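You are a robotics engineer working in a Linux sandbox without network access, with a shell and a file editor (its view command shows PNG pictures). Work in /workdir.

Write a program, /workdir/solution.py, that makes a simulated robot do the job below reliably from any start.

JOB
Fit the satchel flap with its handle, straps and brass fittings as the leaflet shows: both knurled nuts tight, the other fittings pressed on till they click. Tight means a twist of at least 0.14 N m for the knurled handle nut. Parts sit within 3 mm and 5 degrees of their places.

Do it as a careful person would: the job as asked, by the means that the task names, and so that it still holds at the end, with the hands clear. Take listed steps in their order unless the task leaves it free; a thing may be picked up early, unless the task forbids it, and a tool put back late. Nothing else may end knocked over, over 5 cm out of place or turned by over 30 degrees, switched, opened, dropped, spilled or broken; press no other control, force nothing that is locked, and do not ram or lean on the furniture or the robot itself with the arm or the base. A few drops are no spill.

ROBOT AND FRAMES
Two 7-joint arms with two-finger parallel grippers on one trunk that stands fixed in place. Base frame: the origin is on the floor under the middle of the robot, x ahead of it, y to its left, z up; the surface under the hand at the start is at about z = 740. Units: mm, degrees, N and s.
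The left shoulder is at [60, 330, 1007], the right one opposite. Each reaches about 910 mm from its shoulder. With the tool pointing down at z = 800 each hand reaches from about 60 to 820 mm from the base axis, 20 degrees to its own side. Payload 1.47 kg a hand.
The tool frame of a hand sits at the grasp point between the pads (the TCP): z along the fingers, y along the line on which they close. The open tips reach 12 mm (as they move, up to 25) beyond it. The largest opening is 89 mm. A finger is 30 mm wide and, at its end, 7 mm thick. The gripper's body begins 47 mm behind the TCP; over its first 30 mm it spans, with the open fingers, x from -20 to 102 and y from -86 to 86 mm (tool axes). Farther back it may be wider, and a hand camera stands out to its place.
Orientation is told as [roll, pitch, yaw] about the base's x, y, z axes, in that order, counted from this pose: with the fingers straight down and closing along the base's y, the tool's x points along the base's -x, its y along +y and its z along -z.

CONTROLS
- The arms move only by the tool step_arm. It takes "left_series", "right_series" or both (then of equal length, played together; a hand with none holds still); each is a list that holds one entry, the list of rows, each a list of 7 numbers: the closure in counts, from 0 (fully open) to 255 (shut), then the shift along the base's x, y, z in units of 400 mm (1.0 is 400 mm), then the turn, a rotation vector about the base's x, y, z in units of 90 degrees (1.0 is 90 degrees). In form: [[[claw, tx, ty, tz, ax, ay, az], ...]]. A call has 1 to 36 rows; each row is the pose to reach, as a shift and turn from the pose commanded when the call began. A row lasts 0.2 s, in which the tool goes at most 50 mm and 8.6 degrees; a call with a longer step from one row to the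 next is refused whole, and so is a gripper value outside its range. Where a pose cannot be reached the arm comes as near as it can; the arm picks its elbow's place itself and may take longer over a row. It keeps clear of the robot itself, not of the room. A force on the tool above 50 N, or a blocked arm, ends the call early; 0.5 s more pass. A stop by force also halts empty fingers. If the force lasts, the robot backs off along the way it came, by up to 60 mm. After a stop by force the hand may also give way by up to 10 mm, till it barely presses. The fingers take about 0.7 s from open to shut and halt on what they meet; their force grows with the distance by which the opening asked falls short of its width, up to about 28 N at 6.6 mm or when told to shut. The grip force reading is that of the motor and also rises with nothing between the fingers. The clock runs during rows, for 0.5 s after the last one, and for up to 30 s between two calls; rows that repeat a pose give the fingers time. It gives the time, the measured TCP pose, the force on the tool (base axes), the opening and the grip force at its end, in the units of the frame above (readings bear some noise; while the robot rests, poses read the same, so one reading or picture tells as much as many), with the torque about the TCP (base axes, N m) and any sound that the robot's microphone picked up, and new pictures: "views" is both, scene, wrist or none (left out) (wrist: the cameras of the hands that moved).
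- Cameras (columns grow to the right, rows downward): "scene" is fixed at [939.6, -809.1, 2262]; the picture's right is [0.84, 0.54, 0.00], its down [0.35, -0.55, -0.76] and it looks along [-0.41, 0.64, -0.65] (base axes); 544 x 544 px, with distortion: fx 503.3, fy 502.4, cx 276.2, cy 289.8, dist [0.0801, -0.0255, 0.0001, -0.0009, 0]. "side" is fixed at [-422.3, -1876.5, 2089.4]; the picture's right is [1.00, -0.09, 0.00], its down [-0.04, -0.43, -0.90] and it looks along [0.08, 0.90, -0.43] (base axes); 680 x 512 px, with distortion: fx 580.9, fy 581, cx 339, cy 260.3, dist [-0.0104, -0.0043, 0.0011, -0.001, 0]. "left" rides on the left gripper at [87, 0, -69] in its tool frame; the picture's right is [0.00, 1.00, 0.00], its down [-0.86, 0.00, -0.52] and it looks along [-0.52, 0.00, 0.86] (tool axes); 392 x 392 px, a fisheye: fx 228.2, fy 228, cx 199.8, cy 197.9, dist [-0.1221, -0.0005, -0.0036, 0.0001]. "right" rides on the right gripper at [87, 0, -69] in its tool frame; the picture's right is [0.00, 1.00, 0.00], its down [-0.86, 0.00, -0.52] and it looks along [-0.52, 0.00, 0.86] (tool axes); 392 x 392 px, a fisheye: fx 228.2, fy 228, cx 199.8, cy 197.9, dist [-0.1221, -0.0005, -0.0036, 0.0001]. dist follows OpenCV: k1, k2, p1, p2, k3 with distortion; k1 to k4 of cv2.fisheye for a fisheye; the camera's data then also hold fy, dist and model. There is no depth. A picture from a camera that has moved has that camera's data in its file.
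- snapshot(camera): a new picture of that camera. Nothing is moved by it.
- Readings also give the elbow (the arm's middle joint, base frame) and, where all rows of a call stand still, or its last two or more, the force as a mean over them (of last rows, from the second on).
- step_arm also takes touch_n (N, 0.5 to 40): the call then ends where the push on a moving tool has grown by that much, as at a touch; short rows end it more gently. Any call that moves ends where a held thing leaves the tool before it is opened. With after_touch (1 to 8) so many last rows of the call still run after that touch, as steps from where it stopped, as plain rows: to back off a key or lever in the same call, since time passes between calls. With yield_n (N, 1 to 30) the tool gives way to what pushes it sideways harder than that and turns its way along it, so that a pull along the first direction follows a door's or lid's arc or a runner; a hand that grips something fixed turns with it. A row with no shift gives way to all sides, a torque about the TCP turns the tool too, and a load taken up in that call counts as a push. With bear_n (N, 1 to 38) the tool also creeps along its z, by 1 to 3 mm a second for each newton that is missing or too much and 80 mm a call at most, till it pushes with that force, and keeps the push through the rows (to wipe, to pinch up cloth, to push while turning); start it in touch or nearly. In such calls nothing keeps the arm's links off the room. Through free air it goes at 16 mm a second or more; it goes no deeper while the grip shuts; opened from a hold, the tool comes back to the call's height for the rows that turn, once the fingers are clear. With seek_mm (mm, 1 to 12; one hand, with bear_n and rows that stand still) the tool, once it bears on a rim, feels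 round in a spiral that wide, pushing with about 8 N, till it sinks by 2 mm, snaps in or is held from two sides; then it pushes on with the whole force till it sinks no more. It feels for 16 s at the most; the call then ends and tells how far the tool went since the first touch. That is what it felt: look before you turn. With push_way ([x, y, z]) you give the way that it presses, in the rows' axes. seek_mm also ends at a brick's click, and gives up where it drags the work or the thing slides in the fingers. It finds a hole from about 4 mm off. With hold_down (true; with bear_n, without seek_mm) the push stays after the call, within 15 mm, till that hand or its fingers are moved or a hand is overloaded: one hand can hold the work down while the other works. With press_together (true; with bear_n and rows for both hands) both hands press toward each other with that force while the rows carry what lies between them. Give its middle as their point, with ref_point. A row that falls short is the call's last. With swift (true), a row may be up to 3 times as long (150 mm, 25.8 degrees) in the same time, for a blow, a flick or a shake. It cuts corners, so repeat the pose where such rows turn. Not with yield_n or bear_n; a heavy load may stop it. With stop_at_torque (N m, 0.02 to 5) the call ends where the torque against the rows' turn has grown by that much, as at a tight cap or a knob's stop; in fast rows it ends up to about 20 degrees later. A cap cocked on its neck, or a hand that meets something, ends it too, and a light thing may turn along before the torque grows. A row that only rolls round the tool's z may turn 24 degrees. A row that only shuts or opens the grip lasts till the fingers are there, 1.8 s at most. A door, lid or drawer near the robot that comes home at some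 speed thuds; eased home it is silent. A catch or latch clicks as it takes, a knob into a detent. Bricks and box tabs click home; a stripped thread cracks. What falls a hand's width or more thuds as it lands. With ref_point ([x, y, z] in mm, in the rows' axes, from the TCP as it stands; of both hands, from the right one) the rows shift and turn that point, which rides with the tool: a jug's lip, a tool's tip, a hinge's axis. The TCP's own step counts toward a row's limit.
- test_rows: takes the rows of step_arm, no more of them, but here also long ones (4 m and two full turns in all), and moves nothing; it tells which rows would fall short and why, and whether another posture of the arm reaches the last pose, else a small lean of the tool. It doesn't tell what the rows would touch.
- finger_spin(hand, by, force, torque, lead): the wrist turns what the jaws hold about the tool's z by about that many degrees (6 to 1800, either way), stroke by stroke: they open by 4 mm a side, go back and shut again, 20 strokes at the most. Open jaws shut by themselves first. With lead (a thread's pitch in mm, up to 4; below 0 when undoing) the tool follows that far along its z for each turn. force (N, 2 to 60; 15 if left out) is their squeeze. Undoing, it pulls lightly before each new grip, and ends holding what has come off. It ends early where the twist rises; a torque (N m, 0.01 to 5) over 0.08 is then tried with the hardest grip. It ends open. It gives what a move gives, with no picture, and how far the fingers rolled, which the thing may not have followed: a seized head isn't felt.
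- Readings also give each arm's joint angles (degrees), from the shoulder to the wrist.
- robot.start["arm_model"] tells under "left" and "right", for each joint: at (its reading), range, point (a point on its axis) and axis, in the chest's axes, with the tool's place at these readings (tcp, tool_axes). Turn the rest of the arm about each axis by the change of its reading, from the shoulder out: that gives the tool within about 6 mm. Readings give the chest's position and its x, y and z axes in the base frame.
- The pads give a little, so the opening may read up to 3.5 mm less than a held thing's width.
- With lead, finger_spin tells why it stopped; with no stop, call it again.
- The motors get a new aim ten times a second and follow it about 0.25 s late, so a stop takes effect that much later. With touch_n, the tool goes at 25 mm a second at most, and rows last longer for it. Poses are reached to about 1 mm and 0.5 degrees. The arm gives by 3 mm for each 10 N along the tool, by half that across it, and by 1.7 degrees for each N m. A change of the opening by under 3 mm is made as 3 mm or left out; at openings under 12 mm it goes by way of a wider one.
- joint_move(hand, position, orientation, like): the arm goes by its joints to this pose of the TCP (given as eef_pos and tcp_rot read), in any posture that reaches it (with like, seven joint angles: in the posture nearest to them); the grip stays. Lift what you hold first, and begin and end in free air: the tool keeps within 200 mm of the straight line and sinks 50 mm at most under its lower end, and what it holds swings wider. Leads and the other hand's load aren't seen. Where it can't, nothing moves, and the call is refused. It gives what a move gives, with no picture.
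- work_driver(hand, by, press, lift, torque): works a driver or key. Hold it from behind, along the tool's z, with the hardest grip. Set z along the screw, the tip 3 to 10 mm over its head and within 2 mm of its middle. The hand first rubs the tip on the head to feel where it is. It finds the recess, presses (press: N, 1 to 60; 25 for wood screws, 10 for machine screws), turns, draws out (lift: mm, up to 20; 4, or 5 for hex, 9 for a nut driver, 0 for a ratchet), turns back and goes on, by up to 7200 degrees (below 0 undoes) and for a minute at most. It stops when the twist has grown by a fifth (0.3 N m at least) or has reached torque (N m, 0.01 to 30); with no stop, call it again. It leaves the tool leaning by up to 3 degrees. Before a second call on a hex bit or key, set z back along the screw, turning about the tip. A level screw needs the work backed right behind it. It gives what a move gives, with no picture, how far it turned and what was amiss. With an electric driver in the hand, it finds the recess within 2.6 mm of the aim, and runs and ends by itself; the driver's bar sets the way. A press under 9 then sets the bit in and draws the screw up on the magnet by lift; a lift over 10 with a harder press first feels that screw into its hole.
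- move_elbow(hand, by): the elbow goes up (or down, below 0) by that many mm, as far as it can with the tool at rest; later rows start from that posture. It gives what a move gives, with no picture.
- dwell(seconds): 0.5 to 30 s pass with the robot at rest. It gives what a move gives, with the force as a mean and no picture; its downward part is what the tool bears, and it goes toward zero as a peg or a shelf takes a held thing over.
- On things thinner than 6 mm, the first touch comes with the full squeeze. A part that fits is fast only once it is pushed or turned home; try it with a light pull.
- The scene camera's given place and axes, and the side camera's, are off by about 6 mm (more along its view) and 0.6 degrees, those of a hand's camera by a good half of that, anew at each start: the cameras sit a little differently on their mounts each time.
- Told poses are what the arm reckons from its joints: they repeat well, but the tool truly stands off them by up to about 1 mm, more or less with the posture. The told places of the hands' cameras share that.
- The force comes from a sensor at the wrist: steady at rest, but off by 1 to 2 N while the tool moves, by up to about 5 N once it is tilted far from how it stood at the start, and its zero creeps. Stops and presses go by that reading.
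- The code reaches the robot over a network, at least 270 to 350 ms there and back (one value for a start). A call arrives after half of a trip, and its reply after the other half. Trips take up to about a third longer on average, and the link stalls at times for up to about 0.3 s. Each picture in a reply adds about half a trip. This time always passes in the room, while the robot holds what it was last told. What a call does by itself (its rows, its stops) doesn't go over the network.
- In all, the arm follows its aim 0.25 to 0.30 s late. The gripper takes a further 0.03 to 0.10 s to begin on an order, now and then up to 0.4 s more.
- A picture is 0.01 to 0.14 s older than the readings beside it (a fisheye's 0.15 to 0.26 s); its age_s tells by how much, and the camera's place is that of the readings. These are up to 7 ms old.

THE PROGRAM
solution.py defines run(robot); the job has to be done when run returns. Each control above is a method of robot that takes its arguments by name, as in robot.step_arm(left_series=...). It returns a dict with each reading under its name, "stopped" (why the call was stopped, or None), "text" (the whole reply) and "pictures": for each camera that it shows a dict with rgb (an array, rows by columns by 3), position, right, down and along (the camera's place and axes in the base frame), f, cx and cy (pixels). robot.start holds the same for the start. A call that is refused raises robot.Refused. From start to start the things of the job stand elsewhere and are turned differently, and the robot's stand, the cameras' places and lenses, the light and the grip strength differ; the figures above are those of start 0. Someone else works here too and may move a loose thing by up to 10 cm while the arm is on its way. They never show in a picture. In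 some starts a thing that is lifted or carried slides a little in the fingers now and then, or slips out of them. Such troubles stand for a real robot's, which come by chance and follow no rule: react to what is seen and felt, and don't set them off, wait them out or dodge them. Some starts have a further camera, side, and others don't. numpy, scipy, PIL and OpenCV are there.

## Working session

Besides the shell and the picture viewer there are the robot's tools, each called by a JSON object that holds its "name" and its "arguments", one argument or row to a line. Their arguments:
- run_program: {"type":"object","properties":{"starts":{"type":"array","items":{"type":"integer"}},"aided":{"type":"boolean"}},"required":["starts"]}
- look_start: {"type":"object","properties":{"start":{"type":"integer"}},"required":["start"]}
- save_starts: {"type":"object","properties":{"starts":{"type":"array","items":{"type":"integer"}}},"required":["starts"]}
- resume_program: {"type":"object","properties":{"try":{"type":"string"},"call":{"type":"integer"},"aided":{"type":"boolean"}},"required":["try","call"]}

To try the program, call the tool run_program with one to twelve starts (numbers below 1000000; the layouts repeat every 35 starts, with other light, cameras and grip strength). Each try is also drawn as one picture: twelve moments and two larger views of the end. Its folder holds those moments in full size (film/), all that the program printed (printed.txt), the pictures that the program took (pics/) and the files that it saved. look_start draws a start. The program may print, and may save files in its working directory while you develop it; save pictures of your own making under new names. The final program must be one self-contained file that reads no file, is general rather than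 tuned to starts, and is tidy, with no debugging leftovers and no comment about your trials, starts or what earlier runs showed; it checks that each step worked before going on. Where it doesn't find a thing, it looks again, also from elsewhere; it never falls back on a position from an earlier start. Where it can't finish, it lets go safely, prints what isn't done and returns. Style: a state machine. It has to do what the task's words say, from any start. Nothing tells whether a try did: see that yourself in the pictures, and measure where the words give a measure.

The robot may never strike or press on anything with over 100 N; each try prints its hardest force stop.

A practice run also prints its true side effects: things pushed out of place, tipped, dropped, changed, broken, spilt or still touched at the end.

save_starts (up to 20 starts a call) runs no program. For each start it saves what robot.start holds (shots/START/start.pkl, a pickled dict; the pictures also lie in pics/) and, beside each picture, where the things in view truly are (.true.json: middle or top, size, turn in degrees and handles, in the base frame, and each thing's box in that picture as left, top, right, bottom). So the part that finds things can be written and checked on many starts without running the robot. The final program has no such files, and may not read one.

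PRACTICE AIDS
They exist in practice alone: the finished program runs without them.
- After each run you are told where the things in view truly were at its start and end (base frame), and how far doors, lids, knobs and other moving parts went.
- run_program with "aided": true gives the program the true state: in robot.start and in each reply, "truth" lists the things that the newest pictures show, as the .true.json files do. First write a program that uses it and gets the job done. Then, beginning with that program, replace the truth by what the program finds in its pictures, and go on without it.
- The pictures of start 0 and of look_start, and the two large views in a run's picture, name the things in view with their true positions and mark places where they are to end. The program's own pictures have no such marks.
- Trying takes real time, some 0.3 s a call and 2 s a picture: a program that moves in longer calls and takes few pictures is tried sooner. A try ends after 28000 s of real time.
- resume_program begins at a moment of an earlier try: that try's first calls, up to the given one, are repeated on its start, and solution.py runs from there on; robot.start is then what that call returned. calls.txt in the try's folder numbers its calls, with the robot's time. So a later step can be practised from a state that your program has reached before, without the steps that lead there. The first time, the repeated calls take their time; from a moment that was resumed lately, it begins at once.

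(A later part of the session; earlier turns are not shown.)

```bash
cd /workdir; cat dev/p8_job.py
```

```text
# ---------------------------------------------------------------- the job

class State(enum.Enum):
    PREPARE = enum.auto()
    SURVEY = enum.auto()
    CALIBRATE = enum.auto()
    LIST_PARTS = enum.auto()
    DRAW_FLAP = enum.auto()
    CHOOSE = enum.auto()
    SEARCH = enum.auto()
    INSPECT = enum.auto()
    APPROACH = enum.auto()
    DRAG = enum.auto()
    PICK = enum.auto()
    SET_DOWN = enum.auto()
    ALIGN = enum.auto()
    SEAT = enum.auto()
    SCREW = enum.auto()
    SNAP = enum.auto()
    VERIFY = enum.auto()
    RECOVER = enum.auto()
    REVIEW = enum.auto()
    FINISH = enum.auto()
    END = enum.auto()


class Job:
    """The state machine: each state is a method that returns the next state."""
    PATIENCE = 15       # setbacks allowed for one step
    PROBES = 10         # further tries at putting a part on its posts
    NUT_REACH = 704.0   # greatest distance from the shoulder at which a nut can be turned
    NUT_TORQUE = 0.2    # N m; well above the 0.14 that is asked
    # Where the camera is held: to look about for the flap; from the flap, to see the bench; from a thing, to find it.
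    LOOKOUTS = ((560, 270), (680, 300), (480, 100), (640, 500))
    SWEEP = ((30, 300), (-130, 170), (50, 30), (50, -230), (50, -460), (-170, -460), (-170, -220))
    GLANCES = ((0, 0), (-40, -110), (40, 110))

    def __init__(self, robot):
        self.robot = robot
        self.left, self.right = Arm(robot, 'left'), Arm(robot, 'right')
        self.arm, self.bench, self.views = self.left, None, []
        self.todo, self.setbacks, self.ferries = list(PLACES), 0, 0
        self.thing, self.move, self.stroke = None, None, None
        self.hold = None        # the held part's pose, counted from the tool
        self.load = None        # points of the held part, in the tool's axes
        self.top = UP           # where its top points, in the tool's axes
        self.propped = 1        # on which side of the fingers it leant on something, if so
        self.seated = False     # whether the part has gone onto its posts
        self.fast = False       # whether it has clicked or got tight
        self.flap_moved = False

    def run(self):
        state = State.PREPARE
        while state is not State.END:
            try:
                state = getattr(self, state.name.lower())()
            except (Trouble, self.robot.Refused, *BAD_DATA) as trouble:
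                print(f'{state.name.lower()}: {trouble}')
                self.setbacks += 1
                state = State.END if state is State.FINISH else State.RECOVER
        for place in self.todo:
            print(f'not done: {place.shape.name}')

    # ---- steps that several states share

    @property
    def place(self):
        return self.todo[0]

    @property
    def target(self):
        return self.bench.pose_of(self.place)

    def planner(self):
        return Planner(self.bench, self.thing, self.setbacks)

    def travel(self, goal, **options):
        way = self.planner().route(self.arm, goal, self.load)
        if not self.arm.can_follow(way):
            self.arm.stuck = True
            raise Trouble(f'the {self.arm.hand} arm cannot get there from its posture')
        self.arm.go(way, **options)

    def look(self, stance):
        self.travel(stance, rest=2, views='wrist')
        return self.bench.shade(self.arm.view())

    def look_down(self, point):
        """A picture from high above a point, or from as near to there as the arm comes."""
        if self.arm.follow(self.overhead(point), rest=2, views='wrist'):
            raise Trouble(self.arm.reply['stopped'])
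        return self.arm.view()

    def overhead(self, point, z=1040.0):
        """A stance from which the camera looks down on a point. It keeps the wrist well ahead of the shoulder,
        the more so at the robot's flank, so that the elbow stays tucked in."""
        arm, point = self.arm, np.r_[point[:2], TABLE]
        way, distance = arm.outward(point), apart(point, arm.shoulder)
        wrist = max(np.interp(-arm.side * way, (-30, 0, 20), (430, 510, 550)), distance - 157)
        pitch = np.interp(distance - wrist, (-138, 157), (0, 30))
        radius = wrist + 247 * np.sin(np.radians(pitch))
        return arm.within_reach(np.r_[(arm.shoulder + radius * heading(way))[:2], z, way, pitch, 0], 5)

    def use(self, arm):
        """Puts the other arm out of the way, and mends the posture of this one."""
        if arm is not self.arm:
            self.retire(self.arm.parking)
            self.arm = arm
            arm.straighten(arm.hub)
        elif arm.leaning or arm.stuck:
            self.retire(arm.hub)

    def retire(self, stance):
        """Brings the hand up into free air, and from there to a stance in a good posture."""
        self.arm.follow(self.planner().route(self.arm, self.arm.hub) if self.bench else self.arm.hub)
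        self.arm.straighten(stance)

    def find_flap(self):
        """The flap's rough pose, from pictures taken with an empty hand, clear of the tallest things."""
        self.use(self.left)
        self.left.ask_opening(89)
        points, found = list(self.LOOKOUTS), []
        if self.bench:
            points.insert(0, self.bench.flap)
            self.travel(self.overhead(self.bench.flap))
        for point in points:
            views = [self.look_down(point)]
            found += [judge(views, FLAP, pose) for pose in spot(views, FLAP, (200, -200), (1000, 700), TABLE, 3)]
            score, flap = max(found, key=lambda match: match[0], default=(0, None))
            if score > FLAP.sure + 0.1:
                break
        if score < FLAP.sure:
            raise Trouble('the flap is not to be seen')
        self.flap_moved = False
        return flap

    def watch_flap(self, stance):
        """Takes the flap's exact pose from a close picture, and returns the picture."""
        view = self.look(stance)
        near = fit_stitches([view], self.bench.flap, (2, 2, 0.5))
        far = fit_stitches([view], self.bench.flap, (8, 8, 2), reaches=(24, 12, 6, 3, 2))
        flap, _, agreeing = far if far[2] > near[2] + 12 else near
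        note('  flap', flap.round(1), agreeing)
        self.flap_moved = agreeing < 18
        if self.flap_moved:
            raise Trouble('the flap is not where it was')
        self.bench.flap = flap
        return view

    def close_on(self, shape, stance, leeway=2.5, wider=0.0):
        """Feels down to a stance and shuts the fingers on a part."""
        arm, width = self.arm, shape.width + wider
        if arm.follow([raised(stance, 24), stance], step=5, touch_n=4):
            if arm.stance[2] > stance[2] + leeway:
                raise Trouble(f'the fingers met something above the {shape.name}')
            arm.go(raised(arm.stance, 1.2))
        arm.grip(0)
        note('  grip', arm.opening, (arm.stance - arm.unwound(stance)).round(1))
        if not max(width - leeway, 2.5) < arm.opening < width + min(leeway, 10):
            raise Trouble(f'the fingers did not close on the {shape.name}')

    def stance_holding(self, pose):
        """The stance that brings the held part to a pose."""
        facing = pose[3] - self.hold[3]
        return np.r_[pose[:3] - carry((0, 0, 0, facing), self.hold[:3]), facing, self.move.grasp.pitch, 0]

    def held_pose(self):
        return compose(self.arm.stance[:4], self.hold)

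    def load_at(self, pose):
        return (carry(pose, underside(self.thing.shape)) - self.arm.stance[:3]) @ self.arm.axes

    def release(self, gap=8):
        self.thing.pose, self.thing.top = self.held_pose(), self.arm.axes @ self.top
        self.hold = self.load = None
        self.arm.grip(max(self.thing.shape.width, self.arm.opening) + gap)

    # ---- getting to know the bench

    def prepare(self):
        self.right.straighten(self.right.parking)
        self.left.straighten(self.left.hub)
        return State.SURVEY

    def survey(self):
        self.thing = None
        flap = self.find_flap()
        self.bench = self.bench or Bench(flap)
        self.bench.flap, self.views = flap, [self.left.view()]
        elsewhere = 45 * heading(130 * self.setbacks)[:2] * (self.setbacks > 0)
        for offset in self.SWEEP:
            self.views.append(self.look_down(flap[:2] + offset + elsewhere))
        self.bench.find_leaflets(self.views)
        if not self.bench.leaflets:
            raise Trouble('the leaflet is not to be seen')
        near = np.r_[flap[:2] - (150, 40) + elsewhere, 940, self.left.outward(flap) - 110, 0, 0]
        self.views.append(self.look(self.left.within_reach(near, 5, 0)))
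        return State.CALIBRATE

    def calibrate(self):
        """Finds the camera's colour cast, and from the flap's stitches how it sits on its mount. The left one
        sees them from four sides and so gives the flap's pose too; the right one goes by that pose."""
        arm, flap = self.arm, self.bench.flap
        way = arm.outward(flap)
        if arm is self.left:
            stances = [np.r_[flap[:2] - 25 * heading(way)[:2], z, way + swing, pitch, 0]
                       for swing, z, pitch in ((0, 900, 25), (-110, 835, 0), (0, 835, 0), (110, 835, 0))]
        else:
            pitch = np.interp(apart(flap, arm.shoulder), (600, 850), (15, 45))
            stances = [np.r_[flap[:2] - 25 * heading(way)[:2], 880, way, pitch, 0]]
        views = [self.look(arm.within_reach(stance, 5, 0)) for stance in stances]
        doubt = (8, 8, 2) if arm is self.left else (0.3, 0.3, 0.1)
        flap, mount, agreeing = fit_stitches(views, flap, doubt, arm.mount, (10, 6, 3, 2))
        note('  mount', mount.round(2), flap.round(1), agreeing)
        if agreeing < 50 * len(views) - 25:
            raise Trouble("the flap's stitches do not show")
        self.bench.flap, arm.mount, arm.balance = flap, mount, arm.balance * mat_balance(views[0], flap)
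        return State.LIST_PARTS if arm is self.left else State.APPROACH

    def list_parts(self):
        for view in self.views:
            view.remount(self.left.mount)
            view.rebalance(self.left.balance)
        self.bench.find_leaflets(self.views)
        self.bench.find_parts([self.bench.shade(view) for view in self.views], self.todo)
        return State.CHOOSE

    def beyond_reach(self):
        """By how much the flap lies too far off for the nuts that are still to be turned."""
        return max([apart(self.bench.pose_of(place), self.left.shoulder) - self.NUT_REACH
                    for place in self.todo if place.shape is NUT], default=0)

    def draw_flap(self):
        """Draws the flap nearer by the two pins in its middle."""
        arm, bench = self.left, self.bench
        self.use(arm)
        grasp = min(map(Grasp, FLAP.sides), key=lambda grasp: arm.winding(holding(FLAP, bench.flap, grasp)))
        arm.ask_opening(open_for(FLAP))
        self.watch_flap(drawn_back(holding(FLAP, bench.flap, grasp), 60))
        self.close_on(FLAP, holding(FLAP, bench.flap, grasp))
        bench.flap = bench.flap - (1.1 * self.beyond_reach() + 4, 0, 0, 0)
        arm.go(np.r_[holding(FLAP, bench.flap, grasp)[:2], arm.stance[2:]], step=5)
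        arm.grip(open_for(FLAP))
        self.watch_flap(drawn_back(arm.stance, 60))
        return State.CHOOSE

    # ---- fetching a part

    def choose(self):
        self.thing, self.seated, self.fast, self.left.latched = None, False, False, False
        if not self.todo:
            return State.REVIEW
        if self.beyond_reach() > 2:
            return State.DRAW_FLAP
        things = [thing for thing in self.bench.loose if thing.shape.upright is self.place.shape]
        if not things:
            raise Trouble(f'no {self.place.shape.name} is to be seen')
        self.thing = min(things, key=lambda thing: (not thing.stray, apart(thing.pose, self.left.shoulder)))
        return State.APPROACH

    def search(self):
        """Looks from higher up, and from either side, for a part that is not where it was."""
        self.use(self.left)
        self.left.ask_opening(89)
        for offset in self.GLANCES:
            if self.bench.recognise(self.look(self.overhead(self.thing.pose[:2] + offset, 930)), self.thing):
                return State.APPROACH
        return State.SURVEY

    def inspect(self):
        """Tells from three sides how a stray brass part lies."""
        thing = self.thing
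        self.use(self.left)
        self.left.ask_opening(89)
        views = [self.look(stance) for stance in self.planner().portraits(self.left)]
        (thing.shape, thing.pose), thing.stray = fit_posture(views, thing.shape, thing.pose, thing.top), False
        note('  posture', thing.shape.tip, thing.pose.round(1))
        return State.APPROACH

    def approach(self):
        """Plans how to take the part, and looks at it from just above that grasp."""
        thing, arms = self.thing, (self.left, self.right)
        for _ in range(4):
            planner, before = self.planner(), copy.copy(thing)
            if planner.portraits(self.left) is not None:
                return State.INSPECT
            self.move = planner.move(arms, self.target)
            if not self.move:
                raise Trouble(f'the {thing.shape.name} is out of reach')
            self.use(self.move.arm)
            if not self.arm.mount.any():
                return State.CALIBRATE
            self.arm.ask_opening(open_for(thing.shape, self.move.grasp))
            view = self.look(drawn_back(planner.taking(self.move.grasp), 60))
            if not (thing.shape.tip and thing.shape.lumps or self.bench.recognise(view, thing)):
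                raise Trouble(f'the {thing.shape.name} is not where it was')
            if thing.shape is before.shape and np.abs(thing.pose - before.pose).max() < (4 if planner.perched else 9):
                return State.PICK if planner.way_out(self.arm, self.move.grasp) is None else State.DRAG
        raise Trouble(f'the {thing.shape.name} does not stay where it is seen')

    def drag(self):
        """Drags a strip clear of what hems it in, with the fingertips on it."""
        arm, way = self.arm, self.planner().way_out(self.arm, self.move.grasp)
        arm.grip(TIPS_APART)
        self.travel(raised(way[0], 15))
        arm.follow(raised(way[0], -3), step=3, touch_n=3)
        arm.send(np.linspace(0, way[-1] - way[0], 16)[1:], bear_n=4, push_way=[0, 0, -1])
        arm.go(raised(arm.stance, 20), step=8)
        self.thing.pose[:2] += (way[-1] - way[0])[:2]
        self.count_ferry()
        return State.SEARCH

    def count_ferry(self):
        self.ferries += 1
        if self.ferries > self.PATIENCE:
            raise Trouble(f'the {self.thing.shape.name} does not come to lie well')

    def pick(self):
        arm, thing, grasp, planner = self.arm, self.thing, self.move.grasp, self.planner()
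        unloaded = arm.read('ft_force')[2]
        self.close_on(thing.shape, planner.taking(grasp), 25 if thing.stray and self.move.ferry else 2.5, grasp.wider)
        if arm.opening < thing.shape.width - 2.5 and planner.room_between(arm.stance[None], arm.opening)[0] < -3:
            raise Trouble('the fingers may have closed on a post or a rail')
        pose = on_table(thing.pose) if thing.stray else thing.pose
        self.hold = np.r_[relative(arm.stance, pose)[:3] * (1, bool(grasp.roll), 1), -grasp.side - thing.shape.grip[3]]
        self.load, self.top = self.load_at(self.held_pose()), thing.shape.top(pose[3]) @ arm.axes
        if thing.shape.tip:
            self.load = np.vstack([self.load, self.load_at(raised(self.held_pose(), thing.shape.height))])
        self.propped = planner.propped_side(arm.stance)
        if thing.stray and FLAP.covers(self.bench.flap, thing.pose):
            self.try_lifting(unloaded)
        return State.SET_DOWN if self.move.ferry else State.ALIGN

    def try_lifting(self, unloaded):
        """Makes sure that the flap does not come up with what the fingers hold."""
        arm, stance = self.arm, self.arm.stance
        arm.go(raised(stance, 6), rest=3)
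        note('  weight', unloaded - arm.read('ft_force')[2])
        if unloaded - arm.read('ft_force')[2] > 2:
            arm.go(stance)
            self.release()
            self.seated = apart(self.thing.pose, self.target) < 15
            raise Trouble(f'what was taken for the {self.thing.shape.name} holds fast to the flap')

    def set_down(self):
        """Leaves the part on a bare spot. A tipped one is turned on the way, and topples the rest by itself;
        so does a strip that leant on something and has come to stand on its edge between the fingers."""
        arm, thing, move, shape = self.arm, self.thing, self.move, self.thing.shape
        self.travel(holding(shape, move.goal, move.ferry))
        arm.follow(raised(arm.stance, -self.planner().room_under(arm, self.load)), step=3, touch_n=3.5)
        note('  down', arm.stance.round(1), arm.read('ft_force'), arm.opening)
        if shape in RACKED and arm.opening < 10 and not move.ferry.roll:
            self.load = self.load_at(on_table(self.held_pose()))
            self.plan_set_down(move.grasp._replace(roll=50 * self.propped))
            return State.SET_DOWN
        self.release(open_for(shape) - shape.width)
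        arm.go(arm.within_reach(drawn_back(raised(arm.stance, 0 if move.ferry.roll else 10), 36)), step=10)
        thing.pose = move.goal.copy()
        thing.stray = bool(move.ferry != move.grasp or shape.tip or thing.stray and shape.lumps)
        self.count_ferry()
        return State.SURVEY if self.flap_moved else State.SEARCH if thing.stray else State.APPROACH

    def plan_set_down(self, leaving):
        goal = self.planner().free_spot(self.arm, self.move.grasp, leaving, self.left, self.target)
        self.move = self.move._replace(goal=self.thing.pose if goal is None else goal, ferry=leaving)

    # ---- fitting a part

    def goal(self):
        """The part's place, turned as the plan has it."""
        target, period = self.target, self.thing.shape.period
        return np.r_[target[:3], target[3] + np.round((self.move.goal[3] - target[3]) / period) * period
                     if period else self.move.goal[3]]

    def gap(self):
        """How far the held part is above its place."""
        return self.held_pose()[2] - self.target[2]

    def align(self):
        """Carries the part over its place, and sees where the flap is and how the part sits in the fingers."""
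        arm, shape = self.arm, self.thing.shape
        if shape is NUT:
            self.stroke = self.planner().stroke(arm, self.target)
            self.move.goal[3] = self.stroke[0] + self.hold[3]
        view = self.watch_flap(self.stance_holding(self.goal()))
        seen, score = fit_edges([view], shape, self.held_pose(), (5, 1, 0, 1 if shape in RACKED else 0))
        slide = relative(arm.stance, seen) - self.hold
        note('held', shape.name, np.r_[slide[:3], wrap(slide[3])].round(2), round(score, 2))
        if abs(slide[0]) > (4.5 if shape in RACKED else 2.8) or score < shape.sure:
            raise Trouble(f'the {shape.name} has slid in the fingers')
        self.hold = self.hold + np.r_[slide[:3], wrap(slide[3])]
        return State.SEAT

    def seat(self):
        """Lowers the part onto its posts. Where it perches on their tips, it is lifted and tried a little aside,
        where they are then likeliest to be. As a last resort the hand feels round for them."""
        arm, shape, stance = self.arm, self.thing.shape, self.stance_holding(self.goal())
        entry, spots = self.place.entry, grid(stance - 3, stance + 3, 0.2, stance[2]).reshape(-1, 3)
        odds = np.exp(-apart(spots, stance[:3] - shape.glare * heading(stance[3])) ** 2 / 1.2)
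        for lift in [0] + [2.5] * self.PROBES:
            aim = np.r_[spots[odds.argmax()], stance[3:]]
            arm.go(raised(aim, self.gap() + lift))
            arm.follow([raised(aim, self.gap() - 1), raised(aim, -1.5)], step=2.5, touch_n=5 if shape in LEATHER else 3)
            note('lower', (arm.stance - arm.unwound(stance)).round(1), arm.read('ft_force'), local(stance[:4], arm.stance[:3])[:2].round(1))
            if self.gap() < entry:
                break
            missed = ramp(self.gap(), entry - 0.5, entry + 1.5)
            odds *= 1 - 0.9 * missed * np.exp(-(apart(spots, arm.stance) / 0.7) ** 4)
        else:
            arm.feel_for_hole()
            note('seek', (arm.stance - arm.unwound(stance)).round(1), arm.read('ft_force'))
        if shape is NUT and self.gap() < 2:
            self.top = -UP @ arm.axes
            raise Trouble('the nut slides down without meeting the thread: it is upside down')
        self.seated = arm.latched or self.gap() < entry
        if not self.seated:
            self.watch_flap(drawn_back(stance, 50))
            raise Trouble(f'the {shape.name} does not go on its posts')
        if shape in LEATHER:
            self.release()
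        return State.VERIFY if shape in LEATHER else State.SCREW if shape is NUT else State.SNAP

    def screw(self):
        """Runs the nut down, stroke by stroke, and tightens it slowly once it binds."""
        arm, (high, low), pose = self.arm, self.stroke, self.held_pose()
        arm.follow(list(map(self.stance_holding, turned(pose, np.linspace(0, low - high, 24)))), stop_at_torque=0.14)
        lowest = np.r_[pose[:2], holding(NUT, self.target, Grasp(0))[2], high, 0, 0]
        turns, binds, self.hold = 0.0, False, np.r_[0, 0, self.hold[2:]]
        while not self.fast:
            turns += max(high - arm.stance[3], 30) / 360
            note('stroke', round(turns, 2), arm.read('ft_force'), arm.read('wrist_torque'), arm.stance.round(1), bool(binds))
            if turns > 11:
                raise Trouble('the nut does not get tight')
            arm.grip(NUT.width + 8)
            if arm.spin(high - arm.stance[3], 23, stop_at_torque=0.2):
                raise Trouble('the open fingers caught on something beside the nut')
            arm.go(raised(lowest, max(7 - 1.1 * turns, 0)))
            arm.grip(0)
            if abs(arm.opening - NUT.width) > 2.5:
                raise Trouble('the nut has come off its post')
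            if binds:
                self.fast = 'torque' in (arm.spin(max(low - high, -105), 3, stop_at_torque=self.NUT_TORQUE) or '')
                note('tight', self.fast, arm.read('wrist_torque'), round(high - arm.stance[3]))
            binds = not binds and arm.spin(low - high, 20, stop_at_torque=0.08)
        self.release()
        return State.VERIFY

    def snap(self):
        """Presses with rising force till the part clicks, and eases off before letting go."""
        arm, load = self.arm, 0
        for force in (7, 14, 21, 28):
            if not arm.latched:
                load = arm.bear(force, load)
        arm.bear(1, load)
        note('press', arm.latched, round(self.gap(), 1))
        self.release()
        self.fast = arm.latched
        if not self.fast:
            raise Trouble(f'the {self.thing.shape.name} did not click')
        return State.VERIFY

    def verify(self):
        """Looks whether the part sits at its place. One that does but is not yet fast is taken hold of again."""
        arm, thing, shape = self.arm, self.thing, self.thing.shape
        arm.go(raised(arm.stance, 25), step=8)
        arm.ask_opening(open_for(shape) + 10)
        view = self.watch_flap(drawn_back(holding(shape, self.goal(), self.move.grasp), 60))
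        proud = 0 if self.fast or shape in LEATHER else self.place.entry / 3
        seen, score = fit_edges([view], shape, raised(self.goal(), proud), (5, 5, 0, 5))
        note('verify', shape.name, relative(self.goal(), seen).round(1), round(score, 2))
        shows = score > 0.3 and coverage(view, shape, seen) > (0.8 if shape is HANDLE else 0.4)
        if not self.fast and not (shows and np.abs(relative(self.goal(), seen)).max() < 2.8):
            self.seated = False
            raise Trouble(f'the {shape.name} does not sit at its place')
        if not self.fast and shape not in LEATHER:
            arm.ask_opening(shape.width + 8)
            self.close_on(shape, raised(holding(shape, self.goal(), self.move.grasp), 1.5), 4)
            self.hold = relative(arm.stance, self.goal()) * (1, 0, 1, 0) - (0, 0, 0, self.move.grasp.side)
            return State.SCREW if shape is NUT else State.SNAP
        self.bench.loose.remove(thing)
        self.bench.fitted.append(self.todo.pop(0))
        self.setbacks = self.ferries = 0
        return State.CHOOSE

    # ---- setbacks, and the end

    def recover(self):
        """Gets the hand clear, and decides how to go on."""
        arm, thing = self.arm, self.thing
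        if self.setbacks > self.PATIENCE + 2 * (self.hold is not None):
            return State.FINISH
        if self.hold is None:
            arm.grip(min(arm.opening + 8, 89))
        elif self.seated:
            self.release()
        else:
            arm.grip(0)
            if arm.opening < 2.5:
                self.release()
                self.seated = not self.move.ferry and apart(thing.pose, self.target) < 5
        arm.follow(arm.within_reach(raised(arm.stance, 25)), step=8)
        if thing is None:
            return State.SURVEY
        if self.seated:
            if self.flap_moved:
                self.bench.flap = self.find_flap()
            return State.VERIFY
        thing.stray = True
        if self.hold is not None:
            self.load = np.vstack([self.load, self.load - 6 * UP @ arm.axes])
            self.plan_set_down(self.move.ferry or self.move.grasp)
            return State.SET_DOWN
        if self.setbacks % 4 and not self.flap_moved:
            return State.SEARCH
        self.bench.suspects.append(thing.pose)
        return State.SURVEY

    def review(self):
        """Looks over the finished flap. A fitting that shows at its place from nowhere counts as not done."""
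        bench = self.bench
        self.use(self.left)
        self.left.ask_opening(89)
        unseen = [place for place in bench.fitted if place.shape not in LEATHER]
        for offset in self.GLANCES:
            if unseen:
                view = self.look(self.overhead(bench.flap[:2] + offset, 930))
                unseen = [place for place in unseen if coverage(view, place.shape, bench.pose_of(place)) < 0.4]
        self.todo = unseen
        return State.FINISH

    def finish(self):
        """Lets go of what is still held, low over what lies under it, and takes the hand away."""
        if self.hold is not None:
            self.arm.follow(raised(self.arm.stance, TABLE - self.held_pose()[2]), step=4, touch_n=3.5)
            self.release()
        if self.arm.opening < 60:
            self.arm.grip(self.arm.opening + 8)
        self.retire(self.arm.parking)
        return State.END


def run(robot):
    Job(robot).run()
```

```bash
cd /workdir; cat dev/p0_head.py dev/p2_view.py dev/p3_find.py
```

```text
"""Fits the satchel flap with its handle, straps and brass fittings, in the leaflet's order.

Lengths are in mm and angles in degrees. A pose is (x, y, z, yaw) of a part's underside middle.
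A stance is (x, y, z, facing, pitch, roll) of a tool: its camera stands out toward facing, pitch
leans the fingers that way, about the line on which they close, and roll leans them to the left of it.
"""
import copy
import enum
import functools
import itertools
import re
from collections import namedtuple

import cv2
import numpy as np
from scipy.ndimage import maximum_filter1d, median_filter
from scipy.optimize import least_squares
from scipy.spatial import ConvexHull
from scipy.spatial.transform import Rotation

UP = np.array([0.0, 0.0, 1.0])
TABLE = 740.0
NEVER = 1e6     # the cost of what cannot be done
CAMERA_IN_TOOL = np.array([86.8, 0.0, -69.5])
BAD_DATA = (ValueError, IndexError, cv2.error)      # raised where a picture or a plan holds too little to go by


class Trouble(Exception):
    """A step did not go as it was meant to."""


def unit(v):
    v = np.asarray(v, float)
    return v / (np.linalg.norm(v, axis=-1, keepdims=True) + 1e-12)


def wrap(angle, period=360.0):
    return (angle + period / 2) % period - period / 2


def heading(yaw):
    yaw = np.radians(yaw)
    return np.stack([np.cos(yaw), np.sin(yaw), 0 * yaw], -1)


def bearing(v):
    return np.degrees(np.arctan2(v[..., 1], v[..., 0]))


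def apart(a, b):
    """Distance in the table's plane."""
    return np.linalg.norm(np.asarray(a, float)[..., :2] - np.asarray(b, float)[..., :2], axis=-1)


def turn(rotvec):
    return Rotation.from_rotvec(rotvec, degrees=True).as_matrix()


def rotvec_of(matrix):
    return Rotation.from_matrix(matrix).as_rotvec(degrees=True)


def carry(poses, points):
    """Points of a part's own frame in the base frame, for one pose or an array of poses."""
    poses, points = np.asarray(poses, float), np.asarray(points, float)
    poses = poses.reshape(poses.shape[:-1] + (1,) * (points.ndim - 1) + (4,))
    c, s = np.cos(np.radians(poses[..., 3])), np.sin(np.radians(poses[..., 3]))
    x, y, z = points[..., 0], points[..., 1], points[..., 2]
    return np.stack([poses[..., 0] + c * x - s * y, poses[..., 1] + s * x + c * y, poses[..., 2] + z], -1)


def local(pose, points):
    """Points of the base frame in a part's own frame."""
    pose = np.asarray(pose, float)
    offset, way = np.asarray(points, float) - pose[..., :3], heading(pose[..., 3])
    return np.stack([(offset * way).sum(-1), (offset * np.cross(UP, way)).sum(-1), offset[..., 2]], -1)


def compose(pose, inner):
    return np.append(carry(pose, inner[:3]), pose[3] + inner[3])


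def relative(pose, outer):
    return np.append(local(pose[:4], outer[:3]), outer[3] - pose[3])


def tool_axes(stances):
    """The tool's x, y and z axes, as columns."""
    stances = np.asarray(stances, float)
    ahead, pitch, roll = heading(stances[..., 3]), np.radians(stances[..., 4:5]), np.radians(stances[..., 5:6])
    up = UP * np.cos(roll) + np.cross(ahead, UP) * np.sin(roll)
    x, z = ahead * np.cos(pitch) + up * np.sin(pitch), ahead * np.sin(pitch) - up * np.cos(pitch)
    return np.stack([x, np.cross(z, x), z], -1)


def stance_for(point, in_tool, *angles):
    """The stances that bring a point of the tool to points of the room."""
    stances = np.stack(np.broadcast_arrays(*np.moveaxis(point, -1, 0)[:3], *angles), -1).astype(float)
    stances[..., :3] -= tool_axes(stances) @ in_tool
    return stances


def drawn_back(stances, by):
    stances = np.array(stances, float)
    stances[..., :3] -= by * tool_axes(stances)[..., 2]
    return stances


def raised(stance, by):
    return stance + np.asarray(by)[..., None] * (np.arange(np.shape(stance)[-1]) == 2)


# ---------------------------------------------------------------- pictures

def tip_reach(opening):
    """How far the fingertips stand beyond the TCP."""
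    return np.interp(opening, (0, 14, 26, 38, 50, 70, 89), (24.6, 25.0, 24.6, 23.8, 22.2, 18.0, 11.5))


def box_points(box, spacing):
    counts = [int(np.ceil(abs(b - a) / spacing)) + 1 for a, b in box]
    return np.array(list(itertools.product(*(np.linspace(a, b, n) for (a, b), n in zip(box, counts)))))


def finger_boxes(opening):
    """Boxes, in the tool's axes, around the fingertips, the fingers and their links."""
    tip, half = tip_reach(opening), opening / 2
    return [((-x, x), (side * max(half - inner, 0), side * (half + outer)), z) for side in (-1, 1)
            for x, inner, outer, z in ((15, 0, 7.5, (tip - 14, tip)), (15, 0, 15, (tip - 42, tip - 14)),
                                       (19, 2, 38, (-47, tip - 42)))]


def white_balance(rgb):
    """Gains that make the gripper's white body, at the foot of a hand camera's picture, grey."""
    rows, columns = rgb.shape[:2]
    white = np.median(rgb[int(0.91 * rows):int(0.97 * rows), int(0.38 * columns):int(0.64 * columns)], (0, 1))
    return white.mean() / white


def mat_balance(view, flap):
    """Further gains that give the mat round the flap its true, slightly blue grey."""
    ring = carry(flap, STITCHES[0] + 20 * np.cross(STITCHES[1], UP))
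    tone = np.log(view.at(view.rgb, ring)[view.sees(ring)] + 6)
    return np.exp(np.clip(MAT_TINT - np.median(tone - tone[:, 1:2], 0), -0.05, 0.05))


def ramp(value, zero, one):
    return np.clip((value - zero) / (one - zero), 0, 1)


def sample(image, uv, mode=cv2.INTER_LINEAR):
    count = uv.size // 2
    flat = np.zeros((count // 256 + 1, 256, 2), np.float32)
    flat.reshape(-1, 2)[:count] = uv.reshape(-1, 2)
    values = cv2.remap(image, flat, None, mode)
    return values.reshape((-1,) + image.shape[2:])[:count].reshape(uv.shape[:-1] + image.shape[2:])


class View:
    """One picture of a hand camera."""
    ZOOM = 3

    def __init__(self, picture, arm):
        u, _, v = np.linalg.svd(np.array([picture['right'], picture['down'], picture['along']], float))
        self.told_axes, self.told_eye = u @ v, arm.read('eef_pos') + arm.axes @ CAMERA_IN_TOOL
        self.focus = np.array([picture['f'], picture['fy']], np.float32)
        self.middle = np.array([picture['cx'], picture['cy']], np.float32)
        self.dist = [float(k) for k in picture['dist']]
        self.raw = picture['rgb']
        self.remount(arm.mount)
        self.clear = np.zeros(self.raw.shape[:2], np.uint8)
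        cv2.circle(self.clear, tuple(int(c) for c in self.middle), int(0.87 * self.focus[0]), 1, -1)
        self.clear[int(0.82 * len(self.clear)):] = 0
        for box in finger_boxes(arm.opening):
            self.hide(arm.read('eef_pos') + box_points(box, 10) @ arm.axes.T)
        self.clear = cv2.erode(self.clear, np.ones((3, 3), np.uint8))
        self.rebalance(arm.balance)

    def rebalance(self, balance):
        self.rgb = (self.raw * balance).astype(np.float32)
        self.colours = colour_maps(self.rgb, self.clear)

    def remount(self, mount):
        """Applies the camera's offset from its told place: a shift and a turn in its own axes."""
        self.eye = self.told_eye + mount[:3] @ self.told_axes
        self.axes = turn(mount[3:]).T @ self.told_axes

    def project(self, points):
        c = (points - self.eye) @ self.axes.T
        r = np.hypot(c[..., 0], c[..., 1]) + 1e-9
        t = np.minimum(np.arctan2(r, c[..., 2]), 1.4)
        t2, k = t * t, self.dist
        scale = t * (1 + t2 * (k[0] + t2 * (k[1] + t2 * (k[2] + t2 * k[3])))) / r
        return c[..., :2] * scale[..., None] * self.focus + self.middle

    def hide(self, points):
        """Leaves out what lies behind the convex body through these points."""
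        cv2.fillConvexPoly(self.clear, cv2.convexHull(self.project(points).round().astype(np.int32)), 0)

    def at(self, image, points):
        return sample(image, self.project(points))

    def sees(self, points):
        return sample(self.clear, self.project(points), cv2.INTER_NEAREST) > 0

    def merit(self, points):
        """How well the picture shows level things at these points."""
        sight = self.eye - points
        return self.sees(points) * np.maximum(unit(sight)[..., 2], 0) ** 3 / np.linalg.norm(sight, axis=-1)

    def across(self, points, tangents):
        """Pixels of points on a line, and the line's normals in the picture."""
        uv = self.project(points)
        return uv, unit(self.project(points + 0.1 * tangents) - uv)[..., ::-1] * (1, -1)

    def edge_strength(self, uv, normals, blur):
        """How strongly the colour changes across the given directions."""
        left, top = np.clip(uv.min((0, 1)).astype(int) - 9, 0, None)
        right, bottom = uv.max((0, 1)).astype(int) + 10
        tone = cv2.GaussianBlur(np.log(self.rgb[top:bottom, left:right] + 25), (0, 0), blur)
        grey = tone.mean(2, keepdims=True)
        tone = grey + 1.6 * (tone - grey)
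        tone = cv2.resize(tone, None, fx=self.ZOOM, fy=self.ZOOM, interpolation=cv2.INTER_LANCZOS4)
        at, gain = (uv - (left, top) + 0.5) * self.ZOOM - 0.5, self.ZOOM * np.hypot(blur, 0.9) / 8
        slope = sum(sample(cv2.Sobel(tone, -1, 1 - k, k, scale=gain), at) * normals[..., k:k + 1] for k in (0, 1))
        return np.linalg.norm(slope, axis=-1)


def colour_maps(rgb, clear):
    """For each colour, how likely each pixel has it, and a tint that drops by about one where it ends."""
    tone = np.log(cv2.GaussianBlur(rgb, (0, 0), 0.7) + 6)
    warm, gold = tone[..., 0] - tone[..., 1], tone[..., 1] - tone[..., 2]
    light = tone.mean(2) - np.log(np.median(rgb[clear > 0].mean(1)) + 6)
    grey = ramp(np.hypot(warm, gold), 0.4, 0.25)
    tinged = np.abs(cv2.GaussianBlur(warm, (0, 0), 1) - 0.08)
    redder_than_wood = warm - np.minimum(0.17 + 0.32 * gold, 0.85 * gold)
    tan = np.min([redder_than_wood, 0.5 * gold - 0.25 * warm, 0.4 * (warm - 0.12)], 0)
    tan = cv2.GaussianBlur(tan, (0, 0), 0.8)
    maps = {'brass': (ramp(gold - warm, 0.3, 0.5) * ramp(gold, 0.4, 0.55), (gold - 0.7 * warm) / 0.3),
            'yellow': (ramp(gold, 0.15, 0.5), gold),
            'tan': (ramp(tan, -0.015, 0.015), tan / 0.05),
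            'wood': (ramp(warm, 0.06, 0.12) * ramp(gold, 0.2, 0.3) * ramp(gold - warm, 0.45, 0.35), light),
            'red': (ramp(warm - gold, 0.15, 0.3) * ramp(warm, 0.25, 0.4), (warm - gold) / 0.3),
            'dark': (grey * ramp(light, 0.3, 0) * ramp(tinged, 0.16, 0.1), -light / 0.4 - tinged / 0.1),
            'white': (grey * ramp(light, -0.5, -0.2), tone[..., 2] / 0.4),
            'card': (grey * ramp(light, 0.0, 0.25), -gold / 0.3),
            'mat': (ramp(np.hypot(warm + 0.09, gold + 0.05), 0.22, 0.14), light)}
    return {name: np.dstack(pair).astype(np.float32) for name, pair in maps.items()}


# ---------------------------------------------------------------- finding things

def grid(low, high, spacing, z):
    """Points of a level patch; rows go with x, columns with y."""
    x, y = np.meshgrid(*(np.arange(a, b, spacing) for a, b in zip(low[:2], high[:2])), indexing='ij')
    return np.stack([x, y, np.full(x.shape, z)], -1)


def disc(radius):
    return cv2.getStructuringElement(cv2.MORPH_ELLIPSE, (2 * int(radius) + 1,) * 2)


def top_view(views, colour, points):
    """A colour's map at the points, each from the picture that shows it best; zero where none does."""
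    merits = [view.merit(points[::4, ::4]) for view in views]
    best = np.argmax([cv2.erode(merit, np.ones((3, 3), np.uint8)) + 0.01 * merit for merit in merits], 0)
    best = best.repeat(4, 0).repeat(4, 1)[:points.shape[0], :points.shape[1]]
    found = np.zeros(best.shape + (2,), np.float32)
    for k, view in enumerate(views):
        some = points[best == k]
        found[best == k] = view.at(view.colours[colour], some) * view.sees(some)[:, None]
    return found


def colour_scores(views, shape, poses, stride=1):
    """For each pose, the share of the shape's outline at which its colour ends."""
    merits = np.array([view.merit(poses[:, :3]) for view in views]) + 1e-9
    if shape is LEAFLET:
        merits = np.array([local(poses, view.eye)[:, 0] < 40 for view in views]) * merits ** 0.2
    total, weight, shown = np.zeros((3, len(poses)))
    for view, merit in zip(views, merits):
        for some in np.array_split(np.flatnonzero(merit >= 0.6 * merits.max(0)), 1 + len(poses) // 1000):
            inner, beside, foot = np.moveaxis(carry(poses[some], shape.probes[::stride]), 2, 0)
            near = ((beside - inner) * (view.eye - inner)).sum(-1, keepdims=True) > 0
            inner, outer = view.project(inner), view.project(np.where(near, foot, beside))
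            seen = sample(view.clear, inner, cv2.INTER_NEAREST) & sample(view.clear, outer, cv2.INTER_NEAREST)
            inner, outer = (sample(view.colours[shape.colour], uv) for uv in (inner, outer))
            fits = seen * inner[..., 0] * np.clip(inner[..., 1] - outer[..., 1], 0, 1)
            total[some] += merit[some] * fits.sum(1)
            weight[some] += merit[some] * seen.sum(1)
            shown[some] = np.maximum(shown[some], seen.mean(1))
    return total / (weight + 1e-12) * ramp(shown, 0.1, 0.5)


def spot(views, shape, low, high, z, most, allowed=None, yaws=None):
    """Rough poses within a patch at which the shape's colour and outline show, the best first."""
    points = grid(low, high, shape.grain, z)
    likely, tint = cv2.split(top_view(views, shape.colour, points + shape.probes[0, 0, 2] * UP))
    breadth = np.ptp(shape.corners, axis=0).min()
    stands_out = cv2.morphologyEx(tint, cv2.MORPH_TOPHAT, disc((breadth / 2 + 8) / shape.grain)) > 0.4
    seeds = points[cv2.dilate(np.uint8((likely > 0.35) & stands_out), disc(shape.hollow / shape.grain)) > 0]
    if allowed:
        seeds = seeds[allowed(seeds)]
    if yaws is None:
        last = 360 if shape.tip else 180 if shape.period else 1
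        yaws = np.arange(0, last, min(np.degrees(1.5 * shape.grain / shape.radius), 10))
    poses = np.hstack([np.repeat(seeds, len(yaws), 0), np.tile(yaws, len(seeds))[:, None]])
    if not len(poses):
        return []
    if len(poses) > 6000:
        poses = poses[np.argsort(-colour_scores(views, shape, poses, 1 + len(shape.probes) // 12))[:6000]]
    scores, found = colour_scores(views, shape, poses), []
    poses, scores = poses[scores > 0.2], scores[scores > 0.2]
    while len(poses) and len(found) < most:
        pose = poses[scores.argmax()]
        alike = shape.covers(pose, poses, shape.grain) | (apart(pose, poses) < 0.3 * shape.radius)
        top = alike & (scores > 0.95 * scores.max()) & (np.abs(poses[:, 3] - pose[3]) < 12)
        found.append(poses[top].mean(0))
        poses, scores = poses[~alike], scores[~alike]
    return found


def edge_scores(views, shape, poses, blur, centre):
    """For each pose near the centre one, the mean evidence for the shape's edges."""
    total, count = np.zeros(len(poses)), 0
    for view in views:
        points, tangents = shape.edges(local(centre, view.eye))
        shown = view.sees(carry(centre, points))
        points, tangents = points[shown], carry((0, 0, 0, centre[3]), tangents[shown])
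        if shown.any():
            _, normals = view.across(carry(centre, points), tangents)
            strength = view.edge_strength(view.project(carry(poses, points)), normals, blur)
            total, count = total + (strength / (strength + 0.25)).sum(1), count + len(points)
    return total / max(count, 10)


def fit_edges(views, shape, pose, reach):
    """The pose within reach (x, y, z, yaw, in its own axes) at which the edges fit best, and their score."""
    pose, score = np.array(pose, float), 0.0
    reach = np.array(reach, float) * (1, 1, 1, shape.period > 0)
    step = np.array([1.0, 1.0, 1.0, np.degrees(1.0 / shape.radius)])
    for blur, shrink in ((1.2, 1.0), (0.6, 0.4), (0.6, 0.16), (0.6, 0.06)):
        counts = np.ceil(reach / (step * shrink) - 1e-6).astype(int)
        moves = np.array(list(itertools.product(*(range(-n, n + 1) for n in counts)))) * step * shrink
        poses = np.column_stack([carry(pose, moves[:, :3]), pose[3] + moves[:, 3]])
        scores = edge_scores(views, shape, poses, blur, pose)
        pose, score = poses[scores.argmax()], scores.max()
        reach = np.minimum(reach, 1.2 * step * shrink)
    return pose, score


def best_views(views, point):
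    merits = np.array([view.merit(point[:3]) for view in views])
    return [views[k] for k in np.argsort(-merits)[:2] if merits[k] >= 0.7 * merits.max()]


def coverage(view, shape, pose):
    """The share of the part's top that has its colour."""
    points = carry(pose, shape.probes[:, 0])
    seen = view.sees(points)
    return view.at(view.colours[shape.colour], points)[seen, 0].sum() / max(seen.sum(), 1)


def spill(view, shape, pose):
    """The share of a band around a brass part that is brass too, as it is around a piece of something larger."""
    points, tangents, _, high = shape.rims[0]
    band = carry(pose, points + 7 * np.cross(tangents, UP) + high / 2 * UP)
    seen = view.sees(band)
    return (shape.colour == 'brass') * view.at(view.colours['brass'], band)[seen, 0].sum() / max(seen.sum(), 1)


def judge(views, shape, pose):
    """A rough pose made exact, with a score for how well colour and edges agree with it."""
    views, options = best_views(views, pose), []
    for flip in (0, 180) if shape.period == 360 else (0,):
        middle = (shape.rims[0][0].max(0) + shape.rims[0][0].min(0)) * (flip > 0)
        start = compose(pose, np.append(middle, flip))
        fitted, edges = fit_edges(views, shape, start, (5, 3, 0, np.degrees(3 / shape.radius)))
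        colour = colour_scores(views, shape, fitted[None])[0] ** 0.5 * (1 - 1.3 * spill(views[0], shape, fitted))
        options.append((edges * colour, fitted))
    return max(options, key=lambda option: option[0])


def silhouette_scores(view, shape, poses):
    """For poses near each other, of one yaw: how many more brass pixels than others the part would cover."""
    zoom, centre = 3, poses.mean(0)
    origin, half = view.project(centre[:3]), int(zoom * 2 * (shape.radius + 16))
    pixels = origin + grid((-half, -half), (half + 1, half + 1), 1, 0)[..., 1::-1] / zoom
    brass = sample(view.clear * (2 * view.colours['yellow'][..., 0] - 1), pixels)
    silhouette = np.zeros_like(brass)
    for points in shape.lumps:
        outline = (view.project(carry(centre, points)) - origin) * zoom + half
        cv2.fillConvexPoly(silhouette, cv2.convexHull(outline.round().astype(np.int32)), zoom ** -2)
    return sample(cv2.filter2D(brass, -1, silhouette), (view.project(poses[:, :3]) - origin) * zoom + half)


def socket_score(view, shape, pose):
    """How much darker than their surroundings the part's sockets are, where the picture should show them."""
    score = 0.0
    for points in shape.sockets:
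        points = carry(pose, points)
        facing = unit(np.cross(points[3] - points[0], points[1] - points[0])) @ unit(view.eye - points[0])
        light = np.log(view.at(view.rgb, points).mean(1) + 6)
        score += max(facing, 0) * np.clip(np.sort(light[1:])[1] - light[0] - 0.2, -0.3, 0.5)
    return score


def fit_posture(views, shape, point, top):
    """The shape and pose, near a point of a mat, that best explain pictures of a brass part from several sides.
    In doubt its top points as given. Its shine makes it look a little higher than it is."""
    height, options = TABLE + 1, []
    spots = np.vstack([grid(point - 10, point + 10, 0.4, z).reshape(-1, 3) for z in height + np.linspace(-2, 2, 5)])
    for posture in postures(shape):
        for yaw in np.arange(0, posture.period or 1, 5.0):
            poses = np.column_stack([spots, np.full(len(spots), yaw)])
            scores = sum(silhouette_scores(view, posture, poses) for view in views) - 5 * (spots[:, 2] - height) ** 2
            pose = poses[scores.argmax()]
            score = scores.max() + 150 * sum(socket_score(view, posture, pose) for view in views)
            options.append((score + 30 * max(posture.top(yaw) @ top, 0), posture, np.r_[pose[:2], TABLE, yaw]))
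    note('  postures', [(s.tip, round(max(o[0] for o in options if o[1] is s))) for s in postures(shape)])
    return max(options, key=lambda option: option[0])[1:]


def stitches_in(view, flap, reach):
    """Which points of the flap's stitch line show within reach of where they are expected, where, and their pixels."""
    points, tangents = carry(flap, STITCHES[0] + STITCH_HEIGHT * UP), carry((0, 0, 0, flap[3]), STITCHES[1])
    normals, offsets = np.cross(tangents, UP), np.arange(-reach - 2, reach + 2.01, 0.2)
    patch = (points[:, None, None] + offsets[:, None, None] * normals[:, None, None]
             + np.linspace(-2, 2, 7)[:, None] * tangents[:, None, None])
    profile = view.at(np.log(view.rgb[..., 1] + 10), patch).mean(-1)
    ridge = profile[:, 10:-10] - np.maximum(profile[:, :-20], profile[:, 20:])
    bulge = profile[:, 10:-10] - (profile[:, :-20] + profile[:, 20:]) / 2
    offsets, peak = offsets[10:-10], ridge.argmax(1)[:, None]
    weights = np.clip(bulge - 0.4 * np.take_along_axis(bulge, peak, 1), 0, None) + 1e-9
    weights *= np.abs(offsets - offsets[peak]) < 1.1
    found = points + normals * (weights @ offsets / weights.sum(1))[:, None]
    shown = view.sees(points) & (unit(view.eye - points)[:, 2] > 0.45)
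    shown &= (ridge.max(1) > 0.12) & (np.abs(offsets[peak[:, 0]]) < reach - 0.3)
    return shown, found[shown], view.project(found)[shown]


def fit_stitches(views, flap, doubt, mount=None, reaches=(6, 3, 2)):
    """The flap's pose from its stitch line, starting from one that is off by about doubt (x, y, yaw).
    Given a mount, the camera's mount is fitted too. Also tells how many points of the line agree."""
    start = np.r_[flap[:2], flap[3], () if mount is None else mount]
    spread = np.r_[doubt, () if mount is None else (4, 4, 4, 0.4, 0.4, 0.4)]

    def pose_in(guess):
        return np.r_[guess[:2], TABLE, guess[2]]

    def misses(guess):
        found = []
        for view, (shown, points, pixels) in zip(views, sightings):
            if mount is not None:
                view.remount(guess[3:])
            line = carry(pose_in(guess), STITCHES[0][shown] + STITCH_HEIGHT * UP)
            tangents = carry((0, 0, 0, guess[2]), STITCHES[1][shown])
            uv, normals = view.across(line + tangents * ((points - line) * tangents).sum(1, keepdims=True), tangents)
            found.append(((pixels - uv) * normals).sum(1))
        return np.concatenate(found)

    guess = start
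    for reach in reaches:
        sightings = [stitches_in(view, pose_in(guess), reach) for view in views]
        guess = least_squares(lambda g: np.r_[misses(g), 0.5 * (g - start) / spread], guess,
                              loss='soft_l1', f_scale=0.3, x_scale=spread, max_nfev=25).x
        agreeing = int((np.abs(misses(guess)) < 0.6).sum())
    return pose_in(guess), guess[3:], agreeing
```

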